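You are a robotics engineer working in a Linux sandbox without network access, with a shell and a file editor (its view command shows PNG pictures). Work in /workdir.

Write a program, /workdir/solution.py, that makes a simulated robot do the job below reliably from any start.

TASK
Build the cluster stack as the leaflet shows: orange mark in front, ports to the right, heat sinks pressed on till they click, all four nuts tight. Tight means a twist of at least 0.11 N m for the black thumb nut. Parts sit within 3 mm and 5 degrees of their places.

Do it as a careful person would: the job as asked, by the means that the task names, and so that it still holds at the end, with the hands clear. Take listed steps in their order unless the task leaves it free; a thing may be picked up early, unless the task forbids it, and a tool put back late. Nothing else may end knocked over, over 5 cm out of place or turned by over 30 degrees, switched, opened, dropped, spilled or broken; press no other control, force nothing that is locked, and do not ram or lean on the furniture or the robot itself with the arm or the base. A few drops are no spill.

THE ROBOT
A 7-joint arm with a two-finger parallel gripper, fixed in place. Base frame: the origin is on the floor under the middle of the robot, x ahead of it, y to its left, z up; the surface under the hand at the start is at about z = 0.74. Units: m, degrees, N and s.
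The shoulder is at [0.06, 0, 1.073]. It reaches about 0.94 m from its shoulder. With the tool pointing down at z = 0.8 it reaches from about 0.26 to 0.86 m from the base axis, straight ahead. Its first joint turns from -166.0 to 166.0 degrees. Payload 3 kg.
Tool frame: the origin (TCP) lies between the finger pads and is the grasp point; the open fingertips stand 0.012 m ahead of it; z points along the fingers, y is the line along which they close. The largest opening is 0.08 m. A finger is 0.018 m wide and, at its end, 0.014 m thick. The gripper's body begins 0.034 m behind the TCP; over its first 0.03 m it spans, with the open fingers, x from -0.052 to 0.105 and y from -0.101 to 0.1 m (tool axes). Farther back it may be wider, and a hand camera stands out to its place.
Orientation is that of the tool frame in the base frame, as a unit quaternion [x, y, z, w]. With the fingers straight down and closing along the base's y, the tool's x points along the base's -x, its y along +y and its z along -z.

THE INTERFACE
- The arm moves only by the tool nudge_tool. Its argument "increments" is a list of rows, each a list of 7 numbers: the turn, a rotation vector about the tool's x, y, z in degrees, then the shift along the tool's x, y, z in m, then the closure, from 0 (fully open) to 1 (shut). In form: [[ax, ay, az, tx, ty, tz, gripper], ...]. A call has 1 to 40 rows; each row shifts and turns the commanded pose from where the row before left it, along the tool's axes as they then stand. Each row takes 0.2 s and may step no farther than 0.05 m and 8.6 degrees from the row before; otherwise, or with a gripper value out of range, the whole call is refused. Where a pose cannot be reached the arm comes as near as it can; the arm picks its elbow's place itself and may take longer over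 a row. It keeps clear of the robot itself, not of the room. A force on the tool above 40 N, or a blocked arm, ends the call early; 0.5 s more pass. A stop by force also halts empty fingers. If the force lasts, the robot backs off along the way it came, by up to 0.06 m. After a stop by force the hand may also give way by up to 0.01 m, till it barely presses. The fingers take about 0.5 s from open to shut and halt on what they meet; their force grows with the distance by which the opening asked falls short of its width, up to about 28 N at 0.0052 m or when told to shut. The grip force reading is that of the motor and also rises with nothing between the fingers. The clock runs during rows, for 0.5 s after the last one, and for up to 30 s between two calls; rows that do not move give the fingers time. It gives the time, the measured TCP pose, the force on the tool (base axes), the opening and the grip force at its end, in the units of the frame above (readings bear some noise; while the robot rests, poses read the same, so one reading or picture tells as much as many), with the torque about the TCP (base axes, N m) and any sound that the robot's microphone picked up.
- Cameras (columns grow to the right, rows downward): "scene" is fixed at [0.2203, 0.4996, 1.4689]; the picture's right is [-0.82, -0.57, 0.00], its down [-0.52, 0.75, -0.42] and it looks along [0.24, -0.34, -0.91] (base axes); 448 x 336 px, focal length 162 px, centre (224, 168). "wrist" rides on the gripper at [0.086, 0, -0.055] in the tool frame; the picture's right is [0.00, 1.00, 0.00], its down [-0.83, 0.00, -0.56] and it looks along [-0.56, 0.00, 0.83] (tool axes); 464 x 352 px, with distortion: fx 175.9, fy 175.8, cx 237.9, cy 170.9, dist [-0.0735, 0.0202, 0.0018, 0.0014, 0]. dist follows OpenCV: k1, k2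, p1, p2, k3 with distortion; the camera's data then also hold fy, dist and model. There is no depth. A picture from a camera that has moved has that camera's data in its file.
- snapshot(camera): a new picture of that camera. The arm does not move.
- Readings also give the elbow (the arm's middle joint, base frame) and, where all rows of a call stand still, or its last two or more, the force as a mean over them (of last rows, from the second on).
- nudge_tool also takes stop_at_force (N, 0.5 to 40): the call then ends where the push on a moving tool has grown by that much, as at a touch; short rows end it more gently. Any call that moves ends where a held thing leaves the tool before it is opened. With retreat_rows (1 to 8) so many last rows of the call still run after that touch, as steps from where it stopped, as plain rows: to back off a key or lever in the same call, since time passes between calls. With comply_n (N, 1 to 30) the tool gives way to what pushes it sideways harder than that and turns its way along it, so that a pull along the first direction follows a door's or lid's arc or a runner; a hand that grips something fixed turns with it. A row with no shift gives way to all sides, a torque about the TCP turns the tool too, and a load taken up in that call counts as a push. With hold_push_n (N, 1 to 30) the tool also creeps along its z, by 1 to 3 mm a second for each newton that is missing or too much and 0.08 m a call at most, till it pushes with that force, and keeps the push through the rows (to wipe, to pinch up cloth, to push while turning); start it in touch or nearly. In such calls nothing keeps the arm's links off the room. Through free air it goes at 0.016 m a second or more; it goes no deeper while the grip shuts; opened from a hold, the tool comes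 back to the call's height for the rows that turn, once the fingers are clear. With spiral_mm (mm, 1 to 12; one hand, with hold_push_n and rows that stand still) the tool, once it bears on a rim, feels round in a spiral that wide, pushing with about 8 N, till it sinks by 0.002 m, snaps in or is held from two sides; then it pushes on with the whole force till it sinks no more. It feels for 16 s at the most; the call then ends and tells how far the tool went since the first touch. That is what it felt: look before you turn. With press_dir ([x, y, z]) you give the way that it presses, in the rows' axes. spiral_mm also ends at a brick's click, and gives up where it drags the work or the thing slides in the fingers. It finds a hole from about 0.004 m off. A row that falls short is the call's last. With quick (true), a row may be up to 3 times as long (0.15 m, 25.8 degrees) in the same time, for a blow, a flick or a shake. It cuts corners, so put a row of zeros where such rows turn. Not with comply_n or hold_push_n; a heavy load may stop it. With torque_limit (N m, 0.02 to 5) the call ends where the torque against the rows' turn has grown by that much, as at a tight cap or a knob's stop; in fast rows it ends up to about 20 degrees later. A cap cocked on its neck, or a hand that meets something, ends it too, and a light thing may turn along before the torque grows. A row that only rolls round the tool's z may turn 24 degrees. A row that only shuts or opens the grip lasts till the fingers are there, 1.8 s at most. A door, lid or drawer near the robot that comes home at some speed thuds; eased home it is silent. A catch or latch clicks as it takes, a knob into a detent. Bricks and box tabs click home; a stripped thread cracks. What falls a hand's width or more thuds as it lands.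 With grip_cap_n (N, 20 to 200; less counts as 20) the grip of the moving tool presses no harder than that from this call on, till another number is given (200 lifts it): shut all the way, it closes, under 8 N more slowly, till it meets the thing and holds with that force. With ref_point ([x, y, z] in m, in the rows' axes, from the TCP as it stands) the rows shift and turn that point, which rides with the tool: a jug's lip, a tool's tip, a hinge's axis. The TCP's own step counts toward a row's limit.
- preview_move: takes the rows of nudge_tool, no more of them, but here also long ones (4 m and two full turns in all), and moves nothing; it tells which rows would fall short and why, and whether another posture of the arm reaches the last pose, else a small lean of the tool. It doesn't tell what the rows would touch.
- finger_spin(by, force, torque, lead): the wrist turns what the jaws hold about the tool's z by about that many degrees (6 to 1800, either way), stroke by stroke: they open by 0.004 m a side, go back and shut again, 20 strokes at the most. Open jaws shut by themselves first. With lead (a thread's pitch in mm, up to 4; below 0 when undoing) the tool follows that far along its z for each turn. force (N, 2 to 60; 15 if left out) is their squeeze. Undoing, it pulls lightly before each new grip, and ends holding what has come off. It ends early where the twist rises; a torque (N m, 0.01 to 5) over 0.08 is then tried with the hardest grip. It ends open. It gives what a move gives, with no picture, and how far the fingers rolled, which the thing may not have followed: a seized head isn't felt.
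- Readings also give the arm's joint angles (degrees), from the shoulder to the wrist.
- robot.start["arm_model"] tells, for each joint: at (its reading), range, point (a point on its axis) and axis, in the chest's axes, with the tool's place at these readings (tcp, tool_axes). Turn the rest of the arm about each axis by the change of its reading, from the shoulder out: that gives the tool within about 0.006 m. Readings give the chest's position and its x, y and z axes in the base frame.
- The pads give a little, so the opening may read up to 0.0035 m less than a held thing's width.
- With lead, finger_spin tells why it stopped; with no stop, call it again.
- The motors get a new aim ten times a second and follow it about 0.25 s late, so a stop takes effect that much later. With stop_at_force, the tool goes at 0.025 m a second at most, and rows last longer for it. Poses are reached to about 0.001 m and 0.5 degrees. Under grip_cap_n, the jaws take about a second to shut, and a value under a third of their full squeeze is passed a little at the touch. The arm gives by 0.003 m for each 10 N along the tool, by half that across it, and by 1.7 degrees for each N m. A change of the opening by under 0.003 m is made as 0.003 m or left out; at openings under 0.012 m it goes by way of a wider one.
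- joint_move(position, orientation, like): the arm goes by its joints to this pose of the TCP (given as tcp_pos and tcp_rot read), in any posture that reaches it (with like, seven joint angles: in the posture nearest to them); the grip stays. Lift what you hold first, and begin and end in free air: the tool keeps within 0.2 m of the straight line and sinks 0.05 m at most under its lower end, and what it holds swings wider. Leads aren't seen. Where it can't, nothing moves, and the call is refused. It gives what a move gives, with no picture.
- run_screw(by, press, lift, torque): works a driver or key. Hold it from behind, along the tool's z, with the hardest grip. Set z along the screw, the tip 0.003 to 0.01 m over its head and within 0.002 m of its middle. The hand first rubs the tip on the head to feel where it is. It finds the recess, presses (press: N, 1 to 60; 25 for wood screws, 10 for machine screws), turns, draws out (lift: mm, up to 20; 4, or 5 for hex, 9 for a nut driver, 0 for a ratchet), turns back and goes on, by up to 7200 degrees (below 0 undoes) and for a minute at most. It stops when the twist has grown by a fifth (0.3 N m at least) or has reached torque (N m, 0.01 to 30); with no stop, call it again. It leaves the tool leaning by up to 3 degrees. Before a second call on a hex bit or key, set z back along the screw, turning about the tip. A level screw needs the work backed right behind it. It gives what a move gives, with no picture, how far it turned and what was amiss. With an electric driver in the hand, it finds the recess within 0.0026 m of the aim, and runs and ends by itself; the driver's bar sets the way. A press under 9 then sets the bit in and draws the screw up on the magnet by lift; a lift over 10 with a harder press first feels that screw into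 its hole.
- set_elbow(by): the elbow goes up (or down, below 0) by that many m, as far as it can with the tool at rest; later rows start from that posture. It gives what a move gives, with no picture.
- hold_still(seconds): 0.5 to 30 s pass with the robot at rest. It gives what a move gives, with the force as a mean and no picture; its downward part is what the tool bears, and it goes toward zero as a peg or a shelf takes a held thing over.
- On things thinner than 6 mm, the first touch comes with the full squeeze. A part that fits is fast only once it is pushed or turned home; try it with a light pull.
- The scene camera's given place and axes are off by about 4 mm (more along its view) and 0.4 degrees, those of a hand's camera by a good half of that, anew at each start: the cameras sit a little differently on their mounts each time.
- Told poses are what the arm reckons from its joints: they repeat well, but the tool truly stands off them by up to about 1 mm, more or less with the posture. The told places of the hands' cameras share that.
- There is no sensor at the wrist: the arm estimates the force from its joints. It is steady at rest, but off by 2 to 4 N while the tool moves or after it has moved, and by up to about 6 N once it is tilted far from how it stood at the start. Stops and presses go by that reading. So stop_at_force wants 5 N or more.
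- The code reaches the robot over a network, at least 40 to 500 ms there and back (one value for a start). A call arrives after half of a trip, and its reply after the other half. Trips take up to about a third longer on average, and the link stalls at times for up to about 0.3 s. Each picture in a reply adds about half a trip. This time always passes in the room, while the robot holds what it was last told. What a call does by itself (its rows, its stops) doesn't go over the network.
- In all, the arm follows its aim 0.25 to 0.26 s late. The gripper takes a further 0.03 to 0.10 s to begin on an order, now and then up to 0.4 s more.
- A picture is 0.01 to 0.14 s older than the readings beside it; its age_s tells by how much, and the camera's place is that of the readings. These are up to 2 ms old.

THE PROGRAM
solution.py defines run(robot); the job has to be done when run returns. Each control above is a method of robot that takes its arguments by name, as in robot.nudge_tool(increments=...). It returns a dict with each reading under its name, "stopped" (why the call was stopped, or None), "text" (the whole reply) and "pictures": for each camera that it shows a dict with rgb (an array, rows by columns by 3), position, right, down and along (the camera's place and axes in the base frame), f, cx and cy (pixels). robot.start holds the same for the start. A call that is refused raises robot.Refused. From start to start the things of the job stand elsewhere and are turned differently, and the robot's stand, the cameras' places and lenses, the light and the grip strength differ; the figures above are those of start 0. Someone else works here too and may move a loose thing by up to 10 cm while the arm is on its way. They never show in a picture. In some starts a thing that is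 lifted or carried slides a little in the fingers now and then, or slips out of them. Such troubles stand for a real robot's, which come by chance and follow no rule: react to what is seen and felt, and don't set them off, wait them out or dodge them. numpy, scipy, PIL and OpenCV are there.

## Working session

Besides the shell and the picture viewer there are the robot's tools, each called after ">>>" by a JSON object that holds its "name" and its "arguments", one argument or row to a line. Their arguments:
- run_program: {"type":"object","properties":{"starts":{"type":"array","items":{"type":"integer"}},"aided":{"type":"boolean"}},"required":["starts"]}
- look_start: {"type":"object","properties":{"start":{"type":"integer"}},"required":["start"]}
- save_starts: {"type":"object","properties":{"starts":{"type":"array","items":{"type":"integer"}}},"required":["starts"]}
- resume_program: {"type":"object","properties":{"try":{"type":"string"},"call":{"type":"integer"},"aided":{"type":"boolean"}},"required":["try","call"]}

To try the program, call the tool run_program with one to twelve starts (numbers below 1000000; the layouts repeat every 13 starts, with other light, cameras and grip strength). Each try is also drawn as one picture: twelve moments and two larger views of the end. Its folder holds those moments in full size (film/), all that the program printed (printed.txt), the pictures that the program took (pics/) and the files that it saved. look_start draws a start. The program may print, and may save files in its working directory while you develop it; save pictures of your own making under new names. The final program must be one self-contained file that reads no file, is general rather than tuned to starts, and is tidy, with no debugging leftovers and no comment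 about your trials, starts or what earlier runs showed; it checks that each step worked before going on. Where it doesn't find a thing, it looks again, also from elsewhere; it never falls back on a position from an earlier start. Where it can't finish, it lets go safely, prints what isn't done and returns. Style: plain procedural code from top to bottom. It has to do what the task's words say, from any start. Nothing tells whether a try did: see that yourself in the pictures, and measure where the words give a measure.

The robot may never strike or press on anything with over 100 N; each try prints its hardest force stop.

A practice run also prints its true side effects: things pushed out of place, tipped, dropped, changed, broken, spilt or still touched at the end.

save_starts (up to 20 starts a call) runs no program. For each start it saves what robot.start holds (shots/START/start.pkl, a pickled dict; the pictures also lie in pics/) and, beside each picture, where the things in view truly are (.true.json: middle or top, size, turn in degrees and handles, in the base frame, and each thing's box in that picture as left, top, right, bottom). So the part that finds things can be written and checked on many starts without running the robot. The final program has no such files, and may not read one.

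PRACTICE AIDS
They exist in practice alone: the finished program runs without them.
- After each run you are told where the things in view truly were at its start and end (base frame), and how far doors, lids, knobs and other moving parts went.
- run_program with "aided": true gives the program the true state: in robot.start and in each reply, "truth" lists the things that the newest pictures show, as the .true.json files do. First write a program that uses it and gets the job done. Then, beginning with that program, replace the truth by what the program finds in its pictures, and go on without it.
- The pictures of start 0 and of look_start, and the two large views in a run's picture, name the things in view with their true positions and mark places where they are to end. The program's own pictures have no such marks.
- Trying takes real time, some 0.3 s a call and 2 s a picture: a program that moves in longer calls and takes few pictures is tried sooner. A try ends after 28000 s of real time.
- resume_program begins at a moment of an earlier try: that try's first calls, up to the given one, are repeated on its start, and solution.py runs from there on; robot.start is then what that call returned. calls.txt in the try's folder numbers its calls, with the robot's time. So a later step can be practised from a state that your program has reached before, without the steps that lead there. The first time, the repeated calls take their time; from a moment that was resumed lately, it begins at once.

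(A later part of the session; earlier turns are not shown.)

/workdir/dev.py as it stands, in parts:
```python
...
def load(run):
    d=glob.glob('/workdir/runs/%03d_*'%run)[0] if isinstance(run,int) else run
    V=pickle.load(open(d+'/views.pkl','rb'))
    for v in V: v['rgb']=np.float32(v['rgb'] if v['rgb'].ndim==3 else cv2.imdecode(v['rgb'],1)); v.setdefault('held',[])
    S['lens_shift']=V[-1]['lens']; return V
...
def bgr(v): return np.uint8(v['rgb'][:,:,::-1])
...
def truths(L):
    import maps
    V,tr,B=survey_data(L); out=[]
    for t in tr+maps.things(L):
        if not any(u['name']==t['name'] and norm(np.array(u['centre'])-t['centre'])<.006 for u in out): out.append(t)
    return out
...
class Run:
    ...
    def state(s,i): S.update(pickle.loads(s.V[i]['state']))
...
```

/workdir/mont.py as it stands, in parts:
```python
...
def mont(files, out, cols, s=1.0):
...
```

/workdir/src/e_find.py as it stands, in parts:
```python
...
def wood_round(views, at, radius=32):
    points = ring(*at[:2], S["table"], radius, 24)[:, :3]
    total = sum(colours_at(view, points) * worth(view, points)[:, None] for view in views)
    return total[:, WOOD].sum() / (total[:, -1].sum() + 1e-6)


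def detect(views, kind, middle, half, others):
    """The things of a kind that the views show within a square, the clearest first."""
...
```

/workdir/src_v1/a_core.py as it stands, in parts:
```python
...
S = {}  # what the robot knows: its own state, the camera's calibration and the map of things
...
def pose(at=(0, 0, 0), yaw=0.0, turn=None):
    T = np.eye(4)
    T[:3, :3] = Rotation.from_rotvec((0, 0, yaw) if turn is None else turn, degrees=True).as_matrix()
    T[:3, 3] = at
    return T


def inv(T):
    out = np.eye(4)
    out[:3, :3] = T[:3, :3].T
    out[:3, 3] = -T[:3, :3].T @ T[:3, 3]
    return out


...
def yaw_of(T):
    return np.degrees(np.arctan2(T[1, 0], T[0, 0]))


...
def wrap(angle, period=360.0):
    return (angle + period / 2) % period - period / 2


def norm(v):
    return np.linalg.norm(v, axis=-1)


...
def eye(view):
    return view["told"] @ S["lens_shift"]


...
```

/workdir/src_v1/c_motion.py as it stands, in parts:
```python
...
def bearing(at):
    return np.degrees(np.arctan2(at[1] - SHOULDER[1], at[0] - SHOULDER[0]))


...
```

```bash
cd /workdir; cat dev.py stray.py lg.sh moved.py; ls runs | tail -20; ls runs/025_start27 | head; du -sh runs
```

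```text
import pickle,glob,mont,time
exec(''.join(open(f).read() for f in sorted(glob.glob('/workdir/src/[a-y]_*.py'))))
np.set_printoptions(precision=2,suppress=True,linewidth=200)
def oldview(p):
    t=p['tcp']; T=np.eye(4); T[:3,:3]=Rotation.from_quat(t['tcp_rot']).as_matrix(); T[:3,3]=1000*np.array(t['tcp_pos'])
    v=make_view(p,T,t['width']*1000); v['truth']=p.get('truth'); v['tag']=p.get('tag'); return v
def draw(view,items,s=3,blockers=(),crop=None):
    im=cv2.resize(np.uint8(255*(view['rgb'][:,:,::-1]/255)**0.8),None,fx=s,fy=s,interpolation=cv2.INTER_CUBIC)
    allp=[]
    for model,T in items:
        rows,px,n=probes(view,model,T,blockers)
        if not len(rows): continue
        off,cl=find_edges(view,rows,px,n,2); allp.append(px)
        for p,o,c in zip(px,off,cl):
            cv2.circle(im,tuple(np.int32(((p+.5)*s-.5)*16)),20,(0,255,255) if c>.3 and abs(o)<.8 else (0,0,255),-1,cv2.LINE_AA,4)
    if crop and allp:
        c=np.vstack(allp); c=((c.min(0)+c.max(0))/2+.5)*s
        im=cv2.getRectSubPix(im,(crop,crop),(float(round(c[0]))-.5,float(round(c[1]))-.5))
    return im
def lensinfo(): return np.r_[S['lens_shift'][:3,3],turn_of(S['lens_shift'])]
def load(run):
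    d=glob.glob('/workdir/runs/%03d_*'%run)[0] if isinstance(run,int) else run
    V=pickle.load(open(d+'/views.pkl','rb'))
    for v in V: v['rgb']=np.float32(v['rgb'] if v['rgb'].ndim==3 else cv2.imdecode(v['rgb'],1)); v.setdefault('held',[])
    S['lens_shift']=V[-1]['lens']; return V
def resid(views,model,T,blockers=()):
    o=[];c=[]
    for v in views:
        rows,px,n=probes(v,model,T,blockers)
        if len(rows): a,b=find_edges(v,rows,px,n,1.5); o.append(a); c.append(b*rows[:,13])
    o=np.concatenate(o);c=np.concatenate(c); return np.sqrt(np.sum(c*np.minimum(o*o,.5))/c.sum()),np.sum(c*o)/c.sum()
def ortho(v,T,z,w,h,s=8):
    g=grid(np.arange(h/2,-h/2,-1/s),np.arange(-w/2,w/2,1/s))[:,::-1]
    px=project(v,carry(T,np.c_[g,np.full(len(g),z)]))
    im=sample(v['rgb'],px,cv2.INTER_CUBIC).reshape(int(h*s),int(w*s),3)
    return np.uint8(255*(np.clip(im[:,:,::-1],0,255)/255)**.8).copy()
def survey_data(L):
    d=glob.glob('/workdir/runs/02[12]_start%d'%(13+L))[0]; V=load(d); tr,B=pickle.load(open(d+'/truth.pkl','rb')); return V,tr,B
def bgr(v): return np.uint8(v['rgb'][:,:,::-1])
NAMES={'base':'cluster base','green':'green node board','blue':'blue node board','cover':'vented cover','spacer':'white spacer','sink':'clip-on heat sink','nut':'black thumb nut'}
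def truths(L):
    import maps
    V,tr,B=survey_data(L); out=[]
    for t in tr+maps.things(L):
        if not any(u['name']==t['name'] and norm(np.array(u['centre'])-t['centre'])<.006 for u in out): out.append(t)
    return out
def tposes(tr,kind):
    return [pose([t['centre'][0]*1000,t['centre'][1]*1000,t['foot_top_z'][0]*1000],t['yaw']) for t in tr if t['name']==NAMES.get(kind,kind)]
def mosaic(V,mid,half,z,cell):
    st=np.arange(half,-half,-cell); g=grid(mid[0]+st,mid[1]+st,[z]); A=0;W=1e-9
    for v in V:
        px=project(v,g); w=(worth(v,g)*sample(colours(v),px)[:,-1]/255.*((g-eye(v)[:3,3])@eye(v)[:3,2]>20))[:,None]**2
        A=A+sample(v['rgb'],px)*w; W=W+w
    return np.uint8((A/W).reshape(len(st),len(st),3)[:,:,::-1]).copy()
def drawmap(V,things,mid,half=450,cell=2,z=750):
    im=mosaic(V,mid,half,z,cell)
    for t in things:
        h=carry(t['pose'],MODELS[t['kind']]['hull']); h=h[h[:,2]<790]
        c=cv2.convexHull(np.int32(np.c_[mid[1]+half-h[:,1],mid[0]+half-h[:,0]]/cell)); cv2.polylines(im,[c],True,(255,0,255),1)
    return im

class Run:
    def __init__(s,n,start=None):
        s.d=sorted(glob.glob('/workdir/runs/%03d_start%s'%(n,'*' if start is None else start)))[0]; s.V=[]
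        if glob.glob(s.d+'/views.pkl'): s.V=pickle.load(open(s.d+'/views.pkl','rb')); return
        f=open(s.d+'/views.pk2','rb')
        try:
            while 1: s.V.append(pickle.load(f))
        except Exception: pass
    def __getitem__(s,i):
        if isinstance(i,slice): return [s[k] for k in range(*i.indices(len(s.V)))]
        v=dict(s.V[i]); v['rgb']=np.float32(cv2.imdecode(v['rgb'],1)); v['n']=i; return v
    def state(s,i): S.update(pickle.loads(s.V[i]['state']))
    def show(s,idx,cols=4,scale=1,out='v/a.png'): mont.mont([bgr(s[i]) for i in idx],out,cols,scale)
from dev import *
def drawsolid(v,things,s=2,crop=420,c=None):
    im=cv2.resize(bgr(v),None,fx=s,fy=s,interpolation=cv2.INTER_CUBIC)
    for k,t in enumerate(things):
        p=project(v,carry(t['pose'],SOLIDS[t['kind']][0])); cv2.polylines(im,[cv2.convexHull(np.int32((p+.5)*s*16))],True,(255,0,255) if k==0 else (0,255,255),1,cv2.LINE_AA,4)
        if c is None: c=(p.mean(0)+.5)*s
    return cv2.getRectSubPix(im,(crop,crop),tuple(map(float,np.round(c)))) if c is not None else im
def check(r,idx,kind,at=None,half=130,heights=range(6,96,8),si=None):
    V=[r[i] for i in idx]; r.state(idx[0] if si is None else si); S['loose']=[t for t in S['loose'] if t['kind']!=kind or kind in SMALL]
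    at=S['base']['pose'][:3,3] if at is None else at; t0=time.time()
    F=detect_strays(V,kind,at,half,heights,everything())
    tr=[t for v in V for t in v['truth'] or [] if t['name']==NAMES[kind]]
    print(r.d[-7:],kind,'%.1fs'%(time.time()-t0))
    for t in F[:4]:
        c=carry(t['pose'],SOLIDS[kind][0].mean(0)); u=min(tr,key=lambda u:norm(np.array(u['centre'])*1000-c)) if tr else None
        print('   ',c.round(1),'tilt %.0f yaw %.0f score %.2f sup %.2f'%(np.degrees(np.arccos(np.clip(t['pose'][2,2],-1,1))),yaw_of(t['pose']),t['score'],t['support']),u and (u['centre'],u['tilt'],u['yaw']))
    return [drawsolid(v,F,2,300) for v in V[:3]]
if __name__=='__main__':
    ims=[]
    ims+=check(Run(25,27),[37,38,39],'green',(560,540))
    ims+=check(Run(25,29),[304,305,306],'cover')
    ims+=check(Run(25,38),[71,72,73],'sink')
    ims+=check(Run(25,38),[84,85,86],'sink')
    r=Run(25,32); ims+=check(r,[58,59,60],'sink',(600,400),si=50)
    ims+=check(Run(25,36),[313,314,315],'nut')
    mont.mont(ims,'v/a.png',6,1)
#!/bin/sh
# lg.sh run start from to  (call numbers), compact
awk -v a=${3:-0} -v b=${4:-99999} '$1>=a && $1<=b' runs/$1_start$2/log.txt | sed 's/the force on the tool changed by as much as was aske/force/; s/nudge_tool stopped in//; s/  */ /g' | cut -c1-${W:-170}
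from dev import *
import sys
run=int(sys.argv[1])
for d in sorted(glob.glob('runs/%03d_start*'%run)):
    s=int(d.split('start')[1]); r=Run(run,s); seen={}; out=[]
    for i,v in enumerate(r.V):
        tcp=v['tool'][:3,3]; st=pickle.loads(v['state']); 
        for t in v['truth'] or []:
            c=np.array(t['centre'])*1000; L=seen.setdefault(t['name'],[])
            if norm(c-tcp)<62 or (c[2]>768 and st['base'] and norm(c[:2]-st['base']['pose'][:2,3])<60 and 'base' not in t['name']): continue
            if not any(norm(c-p)<6 for p in L):
                L.append(c)
                n={'white spacer':8,'clip-on heat sink':2,'black thumb nut':4}.get(t['name'],1)
                if len(L)>n: out.append('v%d %s %s t%d'%(i,t['name'][:12],np.int32(c),t['tilt']))
    print(s,out)
021_start20
021_start21
021_start22
021_start23
021_start24
022_start25
023_start8
024_start8
025_start26
025_start27
025_start28
025_start29
025_start30
025_start31
025_start32
025_start33
025_start35
025_start36
025_start37
025_start38
calls.txt
film
film.png
log.txt
pics
printed.txt
solution.py
views.pk2
2.8G	runs
```

```bash
cd /workdir; W=170 sh lg.sh 025 26 2>/dev/null | head -130
```

```text
 23 41 calibrate -> True base [343.7 426.5 740. ] y120.1 t0.0 s0.78 lens [ 0.7 1.8 -1.2] [ 0.3 -0. -0.2]
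 23 41 survey v12 330
 51 74 fit_stack -> v14 n4 [-0.3 -0.1 0.3] y-0.1 t0.0 0.81
 51 74 survey -> lea(581,678|0.7) tra(146,811|0.7) gre(472,311|1.6) blu(481,643|1.9) cov(571,568|1.9) res(572,571|0.6) sin(627,423|1.7) sin(526,398|1.7) nut(505,208|1.7) 
 51 74 plan_grasp -> grasp w12 p0 tilt0 gap15.0 reach259 ASIDE
 51 74 plan_grasp -> grasp w12 p0 tilt0 gap12.6 reach142 ASIDE
 51 74 plan_grasp -> grasp w12 p0 tilt0 gap15.0 reach134 ASIDE
 51 74 install v26 green [ 0. 0. 22.] real 113
 58 96 fit_stack -> v28 n3 [ 0.1 0.6 -0.3] y-0.0 t0.0 0.94
 58 96 locate -> green [472.4 310.8 740.4] y-73.6 t0.1 s1.68
 58 96 plan_grasp -> grasp w21 p0 tilt0 gap15.0 reach287 direct
 68 114 track_grip -> v32 moved 0.51 sup 0.99 [ 0.4 37.6 17.2] pitch -0.2
 75 127 fit_stack -> v35 n3 [ 0.2 -0.7 0. ] y0.2 t0.0 0.93
 75 127 track_grip -> v35 moved 0.06 sup 0.98 [ 0.4 37.6 17.2] pitch -0.3
 84 135 fit_stack -> v39 n1 [-0.1 0.1 0. ] y-0.1 t0.0 0.97
 84 135 track_grip -> v39 moved 0.12 sup 0.96 [ 0.3 37.6 17.2] pitch -0.2
 86 144 ! row 3: force F [-0.8, -0.1, 1.4] w 0.0205 at [325. 458.8 779.8] q7 -131.2 Tz 0.11 0.15
 94 158 fit_stack -> v42 n3 [-0.2 0.2 0.1] y0.0 t0.0 0.90
 94 158 measure_seated -> [-0.4 0.3 0.6] y0.1 t0.1 0.97
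 94 158 plan_grasp -> grasp w12 p0 tilt0 gap15.0 reach259 ASIDE
 94 158 plan_grasp -> grasp w12 p0 tilt0 gap12.9 reach142 ASIDE
 94 158 plan_grasp -> grasp w12 p0 tilt0 gap15.0 reach134 ASIDE
 94 158 install v43 sink [-8. -2. 24.] real 201
 100 169 fit_stack -> v45 n3 [ 0.2 0.2 -0. ] y-0.0 t0.0 1.00
 100 169 locate -> sink [525.7 397.9 740.7] y55.4 t0.0 s1.59
 100 169 plan_grasp -> grasp w27 p0 tilt0 gap10.4 reach182 direct
 110 184 track_grip -> v49 moved 0.61 sup 1.00 [-0.8 0.2 20.8] pitch -0.1
 117 195 fit_stack -> v52 n3 [-0. -0.3 0. ] y0.1 t0.0 0.89
 117 195 track_grip -> v52 moved 0.15 sup 0.92 [-0.7 0.2 20.8] pitch -0.1
 117 195 MISHAP it lies badly in the hand v53
 117 195 recover v53 
 119 199 put_aside v53 
 121 203 track_grip -> v53 moved 0.05 sup 1.00 [-0.7 0.2 20.8] pitch -0.1
 124 210 recover -> lea(581,678|0.7) tra(146,811|0.7) blu(481,643|1.9) cov(571,568|1.9) res(572,571|0.6) sin(627,424|1.8) nut(569,371|1.8) nut(505,208|1.7) nut(516,475|1.
 124 210 install v54 sink [-8. -2. 24.] real 249
 131 221 fit_stack -> v56 n3 [-0.4 1.3 -0.1] y0.2 t0.0 0.98
 131 221 locate -> sink [479.8 281.2 740.5] y60.5 t0.0 s1.66
 131 221 plan_grasp -> grasp w27 p0 tilt0 gap15.0 reach287 direct
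 141 236 track_grip -> v60 moved 0.34 sup 1.00 [ 0.4 0.2 21.4] pitch -0.2
 147 247 fit_stack -> v63 n3 [ 0. -1.6 -0.2] y-0.3 t0.0 0.88
 147 247 track_grip -> v63 moved 0.04 sup 0.68 [ 0.4 0.2 21.4] pitch -0.2
 154 257 fit_stack -> v66 n1 [0.6 0.5 0. ] y0.3 t0.0 0.77
 154 257 track_grip -> v66 moved 1.40 sup 0.95 [ 0.5 0.2 22.7] pitch 0.1
 164 264 fit_stack -> v71 n1 [-2.1 0.3 -0. ] y0.3 t0.0 0.74
 170 273 fit_stack -> v74 n3 [0.2 0.2 0.1] y0.0 t0.0 0.86
 170 273 track_grip -> v74 moved 0.14 sup 0.91 [ 0.4 0.2 22.7] pitch 0.1
 185 288 fit_stack -> v81 n1 [0.6 0.4 0. ] y-0.4 t0.0 0.71
 185 288 track_grip -> v81 moved 0.14 sup 0.91 [ 0.3 0.3 22.8] pitch 0.1
 192 298 ! nudge_tool None snap F [-4.0, -3.8, 20.3] w 0.0259 at [349.2 421.3 786.5] q7 -60.9 Tz 0.01 0.14
 193 300 press -> True
 201 312 fit_stack -> v84 n3 [ 0.1 -0.1 -0.1] y-0.0 t0.0 0.88
 201 312 measure_seated -> [0.6 0.1 0.3] y0.3 t0.0 0.99
 201 312 plan_grasp -> grasp w12 p0 tilt0 gap15.0 reach259 ASIDE
 201 312 plan_grasp -> grasp w12 p0 tilt0 gap12.9 reach142 ASIDE
 201 312 plan_grasp -> grasp w12 p0 tilt0 gap15.0 reach134 ASIDE
 201 312 install v85 spacer [39. 22. 23.6] real 356
 208 323 fit_stack -> v87 n3 [ 0.7 -0.1 0.1] y-0.2 t0.0 0.85
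 208 323 locate -> spacer [219.8 510.5 740.4] y0.0 t0.0 s1.76
 208 323 plan_grasp -> grasp w12 p0 tilt0 gap15.0 reach259 direct
 218 337 track_grip -> v91 moved 0.18 sup 0.96 [-0.1 0.2 25.3] pitch 0.1
 225 349 fit_stack -> v94 n3 [-0.7 0.1 -0. ] y0.2 t0.0 0.88
 225 349 track_grip -> v94 moved 0.20 sup 0.93 [-0.2 0.3 25.5] pitch 0.2
 238 361 fit_stack -> v100 n1 [ 0.2 -0.5 0. ] y0.1 t0.0 0.83
 238 361 track_grip -> v100 moved 0.15 sup 0.92 [-0.2 0.2 25.3] pitch 0.2
 248 384 fit_stack -> v103 n3 [-0.1 0.2 0.1] y-0.1 t0.0 0.90
 248 384 measure_seated -> [-0.7 -0.1 0.3] y0.0 t0.0 0.96
 248 384 install v104 spacer [-39. 22. 23.6] real 423
 254 393 locate -> spacer [168.1 522.8 739.9] y0.0 t0.0 s1.77
 254 393 plan_grasp -> grasp w12 p0 tilt0 gap15.0 reach260 direct
 266 409 track_grip -> v111 moved 0.35 sup 0.88 [ 0.1 0.2 24.5] pitch -0.1
 273 420 fit_stack -> v114 n3 [-0.1 -0. 0. ] y0.2 t0.0 0.89
 273 420 track_grip -> v114 moved 0.19 sup 0.89 [ 0. 0.3 24.7] pitch -0.2
 288 434 fit_stack -> v121 n1 [ 0.1 0.2 -0. ] y0.4 t0.0 0.95
 288 434 track_grip -> v121 moved 0.06 sup 0.93 [ 0. 0.3 24.7] pitch -0.2
 298 457 fit_stack -> v124 n3 [ 0.1 -0.2 -0. ] y-0.1 t0.0 0.88
 298 457 measure_seated -> [0.8 0.3 0.1] y0.0 t0.0 0.97
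 298 457 install v125 spacer [-39. -22. 23.6] real 491
 304 466 fit_stack -> v127 n3 [-0.3 -0.2 0.2] y-0.2 t0.0 0.87
 304 466 locate -> spacer [390.2 565. 740.4] y0.0 t0.0 s1.72
 304 466 plan_grasp -> grasp w12 p0 tilt0 gap15.0 reach142 direct
 314 480 track_grip -> v131 moved 0.35 sup 0.94 [ 0.3 0.2 25.2] pitch -0.1
 320 491 fit_stack -> v134 n3 [ 0.3 0.3 -0.1] y0.2 t0.0 0.86
 320 491 track_grip -> v134 moved 0.29 sup 0.88 [ 0.2 0.2 25.4] pitch -0.3
 331 502 fit_stack -> v139 n1 [ 0.2 0.7 -0.1] y-0.0 t0.0 0.89
 331 502 track_grip -> v139 moved 1.45 sup 0.96 [ 0.2 0.3 26.9] pitch -0.3
 337 506 fit_stack -> v142 n1 [ 0.1 0.3 -0.1] y-0.1 t0.0 0.89
 337 506 track_grip -> v142 moved 0.09 sup 0.99 [ 0.2 0.3 26.9] pitch -0.5
 346 527 fit_stack -> v145 n3 [-0.1 0.2 -0. ] y-0.1 t0.0 0.90
 346 527 measure_seated -> [ 0.2 -0.5 0. ] y0.0 t0.0 0.96
 346 527 install v146 spacer [ 39. -22. 23.6] real 554
 352 535 fit_stack -> v148 n3 [-0.6 0.4 -0. ] y-0.0 t0.0 0.92
 352 535 locate -> spacer [468.6 521.8 740.1] y0.0 t0.0 s1.68
 352 535 plan_grasp -> grasp w12 p0 tilt0 gap15.0 reach133 direct
 362 549 track_grip -> v152 moved 0.33 sup 0.95 [ 0.2 0.2 24.5] pitch -0.1
 368 559 fit_stack -> v155 n3 [ 0.7 -0.4 0. ] y0.1 t0.0 0.87
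 368 559 track_grip -> v155 moved 0.28 sup 0.85 [ 0.1 0.3 24.7] pitch -0.3
 375 567 fit_stack -> v158 n1 [-0. -0.6 0. ] y0.1 t0.0 0.89
 375 567 track_grip -> v158 moved 0.20 sup 0.97 [ 0.1 0.5 24.7] pitch -0.3
 384 588 fit_stack -> v161 n3 [ 0.1 0.1 -0. ] y-0.1 t0.0 0.87
 384 588 measure_seated -> [-0.4 0.4 0.1] y0.0 t0.0 0.89
 384 588 install v162 blue [ 0. 0. 45.6] real 609
 390 598 locate -> blue [481.4 643.5 756.3] y133.0 t0.2 s1.80
 390 598 plan_grasp -> grasp w21 p0 tilt0 gap6.2 reach20 direct
 400 612 track_grip -> v168 moved 0.82 sup 0.93 [ -0.6 -37.2 18.5] pitch -0.1
 406 623 fit_stack -> v171 n3 [-0.3 -0. -0.1] y0.0 t0.0 0.84
 406 623 track_grip -> v171 moved 0.37 sup 0.94 [ -0.7 -37.3 18.6] pitch -0.2
 421 638 fit_stack -> v178 n1 [0.5 0. 0. ] y0.8 t0.0 0.91
 421 638 track_grip -> v178 moved 0.07 sup 0.97 [ -0.8 -37.3 18.6] pitch -0.3
 430 656 fit_stack -> v181 n3 [-0. -0.1 0.1] y-0.1 t0.0 0.84
 430 656 measure_seated -> [0.1 0.5 0.5] y0.2 t0.1 0.95
 430 656 install v182 sink [-8. -2. 47.6] real 679
 437 668 locate -> sink [626.7 423.1 740.5] y29.4 t0.0 s1.73
 437 668 plan_grasp -> grasp w27 p0 tilt0 gap15.0 reach89 direct
 449 682 track_grip -> v189 moved 0.34 sup 0.97 [ 0.1 0.3 21.3] pitch -0.1
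 455 693 fit_stack -> v192 n3 [ 0.1 -0. 0.1] y0.0 t0.0 0.81
 455 693 track_grip -> v192 moved 0.10 sup 0.91 [ 0.2 0.3 21.2] pitch -0.1
 460 701 fit_stack -> v194 n1 [0.3 0.3 0.1] y-0.1 t0.0 0.81
 460 701 track_grip -> v194 moved 0.05 sup 1.00 [ 0.1 0.3 21.3] pitch -0.2
 461 701 ! row 9: force F [-0.3, 0.6, 1.2] w 0.0259 at [349.8 420.8 810.4] q7 24.9 Tz 0.1 0.15
 469 713 ! nudge_tool None snap F [-4.2, -3.8, 22.3] w 0.0259 at [350. 421.5 808.7] q7 25.0 Tz 0.07 0.12
 470 716 press -> True
 478 728 fit_stack -> v197 n3 [0. 0. 0.] y-0.1 t0.0 0.82
 478 728 measure_seated -> [0. 0.4 0.2] y0.3 t0.0 1.00
 478 728 install v198 spacer [39. 22. 47.2] real 756
 484 737 locate -> spacer [185.1 586.3 739.9] y0.0 t0.0 s1.72
 484 737 plan_grasp -> grasp w12 p0 tilt0 gap15.0 reach196 direct
 494 751 track_grip -> v204 moved 0.34 sup 1.00 [ 0.7 0.2 25.3] pitch -0.2
 500 762 fit_stack -> v207 n3 [-0.1 0.2 0. ] y0.2 t0.0 0.85
 500 762 track_grip -> v207 moved 0.29 sup 0.91 [ 0.7 0.2 25.6] pitch -0.5
 507 770 fit_stack -> v210 n1 [-0.1 -1.6 0. ] y-0.0 t0.0 0.76
```

```bash
cd /workdir; grep -l preview runs/*/calls.txt | head; grep -h -A3 -i "preview" runs/*/printed.txt | head -20 | cut -c1-400; cat far.py; python3 -c "
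import pickle
s=pickle.load(open('shots/0/start.pkl','rb')); print(s['arm_model'])"
```

```text
runs/004_start13/calls.txt
from dev import *
# far-view data sets with true base and leaflet
D=[]
for d in sorted(glob.glob('runs/02[45]_start*')):
    s=int(d.split('start')[1]); r=Run(int(d[5:8]),s); L=s%13
    tr=truths(L)+[t for v in r.V[:60] for t in v['truth'] or []]
    lf=[t for t in tr if 'leaflet' in t['name']]
    sv=[i for i,v in enumerate(r.V[:60]) if v['tag']=='survey']
    r.state(sv[-1]+1)
    est=[t['pose'] for t in S['loose'] if t['kind']=='leaflet'][0]
    print(s,L,'est',est[:2,3],round(yaw_of(est)),'true',lf and (lf[0]['centre'],lf[0]['yaw'],lf[0]['size']), lf and carry(inv(est),np.array(lf[0]['centre'])*1000))
{'at': [18.1, -36.06, 0.43, 150.01, 0.31, 66.06, 18.37], 'range': [[-164.0, 164.0], [-99.0, 99.0], [-164.0, 164.0], [6.0, 174.0], [-164.0, 164.0], [-33.0, 179.0], [-209.0, 119.0]], 'point': [[0.06, 0.0, 0.0], [0.06, 0.0, 0.0], [-0.1168, -0.0578, 0.2555], [-0.0536, -0.0365, 0.304], [0.3112, 0.0848, 0.2235], [0.3112, 0.0848, 0.2235], [0.3947, 0.1125, 0.1165]], 'axis': [[0.0, 0.0, 1.0], [-0.3107, 0.9505, 0.0], [-0.5595, -0.1829, 0.8084], [-0.3165, 0.9486, -0.0044], [0.8675, 0.2875, -0.4059], [-0.3144, 0.9493, 0.0005], [-0.0003, 0.0005, -1.0]], 'slides': [False, False, False, False, False, False, False], 'tcp': [0.3947, 0.1126, 0.0165], 'tool_axes': [[-1.0, 0.0008, 0.0003], [0.0008, 1.0, 0.0005], [-0.0003, 0.0005, -1.0]]}
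```

```bash
cd /workdir; grep -h -B1 -A3 -i "row\b\|rows\|posture" runs/004_start13/printed.txt | head -14 | cut -c1-500; grep -h preview runs/004_start13/calls.txt | head -3 | cut -c1-300; grep -n -B2 -A4 preview runs/004_start13/solution.py | head -30; python3 far.py
```

```text
     cam in tool [ 85.21  -0.35 -54.4 ] [ 85.49  -0.21 -54.2 ] [-566.25   -1.27  824.3 ] 0.38
{'stopped': None, 'text': 'would fall short: row 1 (row 1: the arm is stretched; short by 0.202 m and 0.0 degrees; no clear posture reaches the last pose from here)', 'would fall short': 'row 1 (row 1: the arm is stretched; short by 0.202 m and 0.0 degrees; no clear posture reaches the last pose from here)', 'truth': [{'name': 'cluster base', 'centre': [0.344, 0.427, 0.781], 'size': [0.13, 0.092, 0.082], 'yaw': 120.0, 'tilt': 0, 'foot_top_z': [0.74, 0.822]}, {'name': 'green node board', 'centre'
57 37.2 s preview_move
42-    for az in(45,90,135,45,0,-45,45):
43-        go(robot,b,down(az)); snap()
44:    print(robot.preview_move(increments=[[0,0,0,-0.5,0,0,0]]))
45-    pickle.dump(pics,open('pics.pkl','wb'))
8 8 est [689.39 471.19] -54 true ([0.753, 0.56, 0.873], -54.0, [0.42, 0.193, 0.265]) [-33.89 103.85 133.  ]
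26 0 est [581.08 677.99] -36 true ([0.645, 0.751, 0.873], -36.0, [0.42, 0.193, 0.265]) [  9.13  96.61 133.  ]
27 1 est [529.37 686.53] -52 true ([0.601, 0.747, 0.873], -52.0, [0.42, 0.193, 0.265]) [ -2.9  93.7 133. ]
28 2 est [458.8 800.4] -47 true ([0.561, 0.818, 0.873], -45.0, [0.42, 0.193, 0.265]) [ 57.53  86.29 133.  ]
29 3 est [993.12  34.23] -94 true ([1.094, 0.09, 0.873], -94.0, [0.42, 0.193, 0.265]) [-62.79  96.66 133.  ]
30 4 est [999.13  -3.82] -95 true ([1.096, -0.022, 0.873], -95.0, [0.42, 0.193, 0.265]) [ 10.26  98.02 133.  ]
31 5 est [803.11 469.  ] -42 true ([0.924, 0.495, 0.873], -43.0, [0.42, 0.193, 0.265]) [ 71.68 100.76 133.  ]
32 6 est [491.12 764.87] 14 true ([0.474, 0.855, 0.873], 13.0, [0.42, 0.193, 0.265]) [  5.38  91.58 133.  ]
33 7 est [709.38 550.15] -52 true ([0.782, 0.623, 0.873], -52.0, [0.42, 0.193, 0.265]) [-12.63 102.08 133.  ]
35 9 est [673.47 661.37] -36 true ([0.735, 0.735, 0.873], -37.0, [0.42, 0.193, 0.265]) [  5.74  95.78 133.  ]
36 10 est [525.61 724.46] 4 true ([0.526, 0.82, 0.873], 5.0, [0.42, 0.193, 0.265]) [  7.44  95.25 133.  ]
37 11 est [797.25 782.37] 49 true ([0.612, 0.864, 0.873], -51.0, [0.42, 0.193, 0.265]) [-58.93 193.67 133.  ]
38 12 est [510.46 703.95] -49 true ([0.592, 0.772, 0.873], -49.0, [0.42, 0.193, 0.265]) [  2.14 106.18 133.  ]
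```

```bash
cd /workdir; cat > q.py <<'E'
from dev import *
ims=[]
for s in (37,29,31):
    r=Run(25,s); print(s,[(i,v['tag'][:3]) for i,v in enumerate(r.V[:34])][::3])
    idx=[i for i,v in enumerate(r.V[:40]) if v['tag']=='survey']
    ims+=[bgr(r[i]) for i in (2,3,idx[2],idx[7])]
mont.mont(ims,'v/a.png',4,0.75)
E
python3 q.py
```

```text
37 [(0, ''), (3, ''), (6, 'cal'), (9, 'cal'), (12, 'sur'), (15, 'sur'), (18, 'sur'), (21, 'sur'), (24, 'sur'), (27, 'ins'), (30, 'ins'), (33, 'ins')]
29 [(0, ''), (3, ''), (6, 'cal'), (9, 'cal'), (12, 'sur'), (15, 'sur'), (18, 'sur'), (21, 'sur'), (24, 'sur'), (27, 'ins'), (30, 'ins'), (33, 'ins')]
31 [(0, ''), (3, ''), (6, 'cal'), (9, 'cal'), (12, 'sur'), (15, 'sur'), (18, 'sur'), (21, 'sur'), (24, 'sur'), (27, 'ins'), (30, 'ins'), (33, 'ins')]
```

View /workdir/v/a.png

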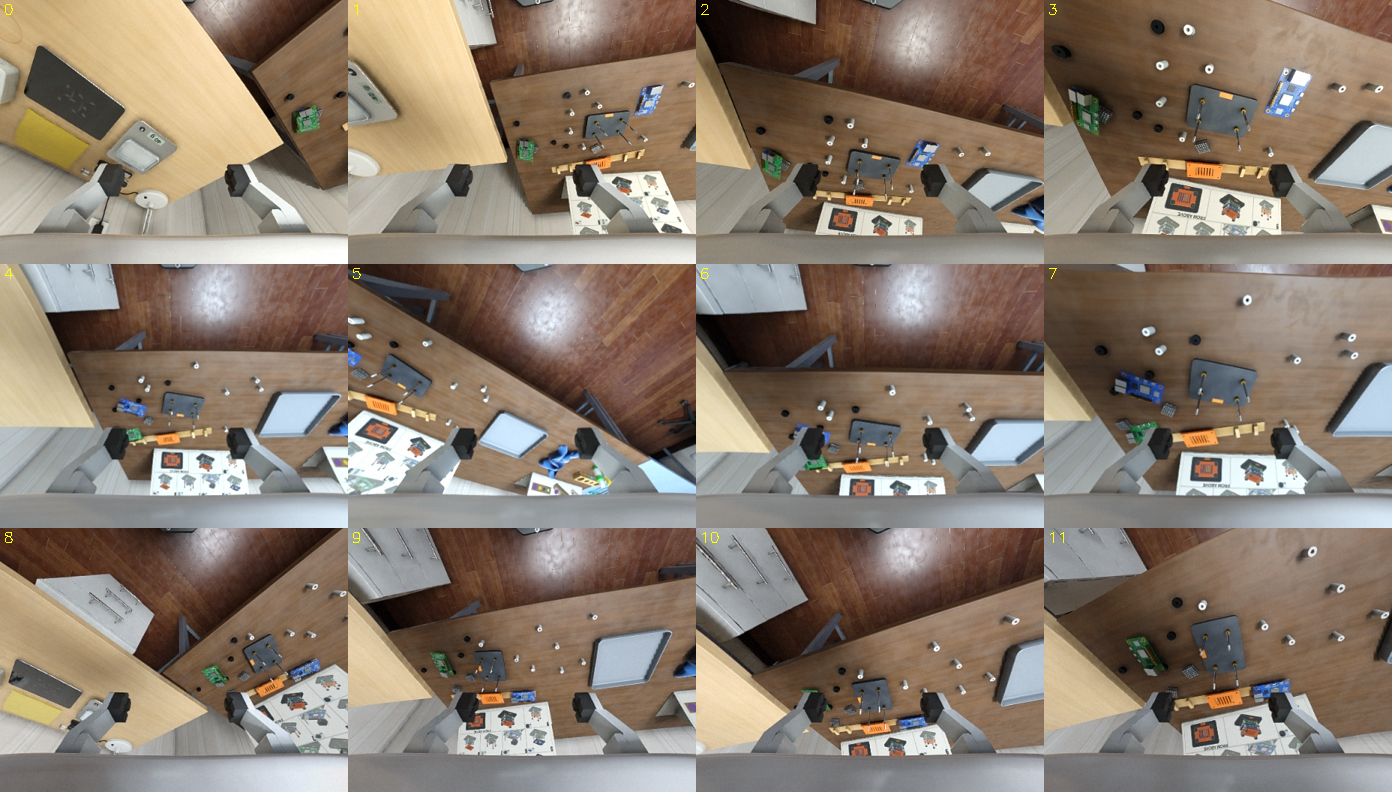

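```bash
cd /workdir; cat > far.py <<'E'
from dev import *
for d in sorted(glob.glob('runs/02[45]_start*')):
    s=int(d.split('start')[1]); r=Run(int(d[5:8]),s); L=s%13
    tr=truths(L)+[t for v in r.V[:60] for t in v['truth'] or []]
    lf=[t for t in tr if 'leaflet' in t['name']][0]; TL=pose(np.array(lf['centre'])*1000,lf['yaw'])@pose((0,-96.5,-133))
    sv=[i for i,v in enumerate(r.V[:60]) if v['tag']=='survey']
    r.state(sv[0]); B=S['base']['pose']; S['lens_shift']=np.eye(4); far=r[1:5]
    c=[(int(norm(b['pose'][:2,3]-B[:2,3])),round(b['score'],2),round(float(wood_round(far,b['pose'][:3,3],95)),2)) for b in detect(far,'base',(300,0),750,[])]
    near=[r[i] for i in sv[1:4]]
    out=[]
    for V in (near,near+far):
        F=detect(V,'leaflet',B[:3,3],400,[])
        out.append([((inv(TL)@f['pose'])[:2,3].round(),round(yaw_of(inv(TL)@f['pose'])),round(f['score'],2)) for f in F[:2]])
    print(s,c,out,'rel yaw',round(wrap(lf['yaw']-bearing(TL[:3,3])+90)))
E
python3 far.py | sed 's/array//g; s/np.float64//g'
```

```text
8 [(2, 0.85, 0.95)] [[(([ -5., -12.]), 1, 0.77)], [(([ 8., -9.]), 1, 0.87)]] rel yaw -3
26 [(1, 0.79, 0.98)] [[(([-6., -4.]), 0, 0.71), (([-361.,  -80.]), 82, 0.5)], [(([ 3., -2.]), 0, 0.84)]] rel yaw 2
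27 [(5, 0.58, 0.9)] [[(([-7.,  4.]), 0, 0.77)], [(([4., 4.]), 0, 0.87)]] rel yaw -18
28 [(250, 0.47, 0.79), (5, 0.44, 0.97)] [[(([-1., 18.]), 4, 0.63), (([-290., -216.]), 89, 0.47)], [(([-10.,   9.]), -1, 0.8)]] rel yaw -15
29 [(2, 0.53, 0.94)] [[(([413.,  18.]), -87, 0.69), (([-231., -275.]), 96, 0.5)], [(([406., 123.]), -86, 0.8), (([ 9., -1.]), 0, 0.73)]] rel yaw -10
30 [(2, 0.49, 0.97)] [[(([  7., -10.]), -1, 0.54), (([-395., -280.]), 95, 0.5)], [(([-9., -2.]), 1, 0.8)]] rel yaw -4
31 [(1, 0.67, 0.86)] [[(([-3., -8.]), 1, 0.69), (([-459., -263.]), -2, 0.5)], [(([-4., -6.]), 0, 0.81)]] rel yaw 19
32 [(3, 0.84, 0.99)] [[(([-55.,   5.]), 0, 0.62), (([-133., -671.]), -57, 0.61)], [(([-48.,   4.]), 1, 0.77)]] rel yaw 43
33 [(1, 0.76, 0.81)] [[(([10., -7.]), 0, 0.74), (([-322., -184.]), 95, 0.51)], [(([ 1., -6.]), 0, 0.88)]] rel yaw -3
35 [(0, 0.58, 1.0), (198, 0.46, 0.85)] [[(([-1.,  2.]), 1, 0.68), (([-431.,  -57.]), 83, 0.5)], [(([ 9., -0.]), 1, 0.83)]] rel yaw 6
36 [(2, 0.68, 0.99)] [[(([-42.,   4.]), 0, 0.7), (([-446., -220.]), 84, 0.59)], [(([-3.,  3.]), 0, 0.8)]] rel yaw 38
37 [(4, 0.59, 0.93), (236, 0.44, 0.87)] [[(([-248., -163.]), 98, 0.5), (([14., -4.]), 1, 0.48)], [(([12., -3.]), 1, 0.77)]] rel yaw -20
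38 [(4, 0.79, 1.0)] [[(([  8., -10.]), 0, 0.74), (([393., 125.]), -86, 0.53)], [(([ 6., -9.]), 0, 0.86)]] rel yaw -16
```

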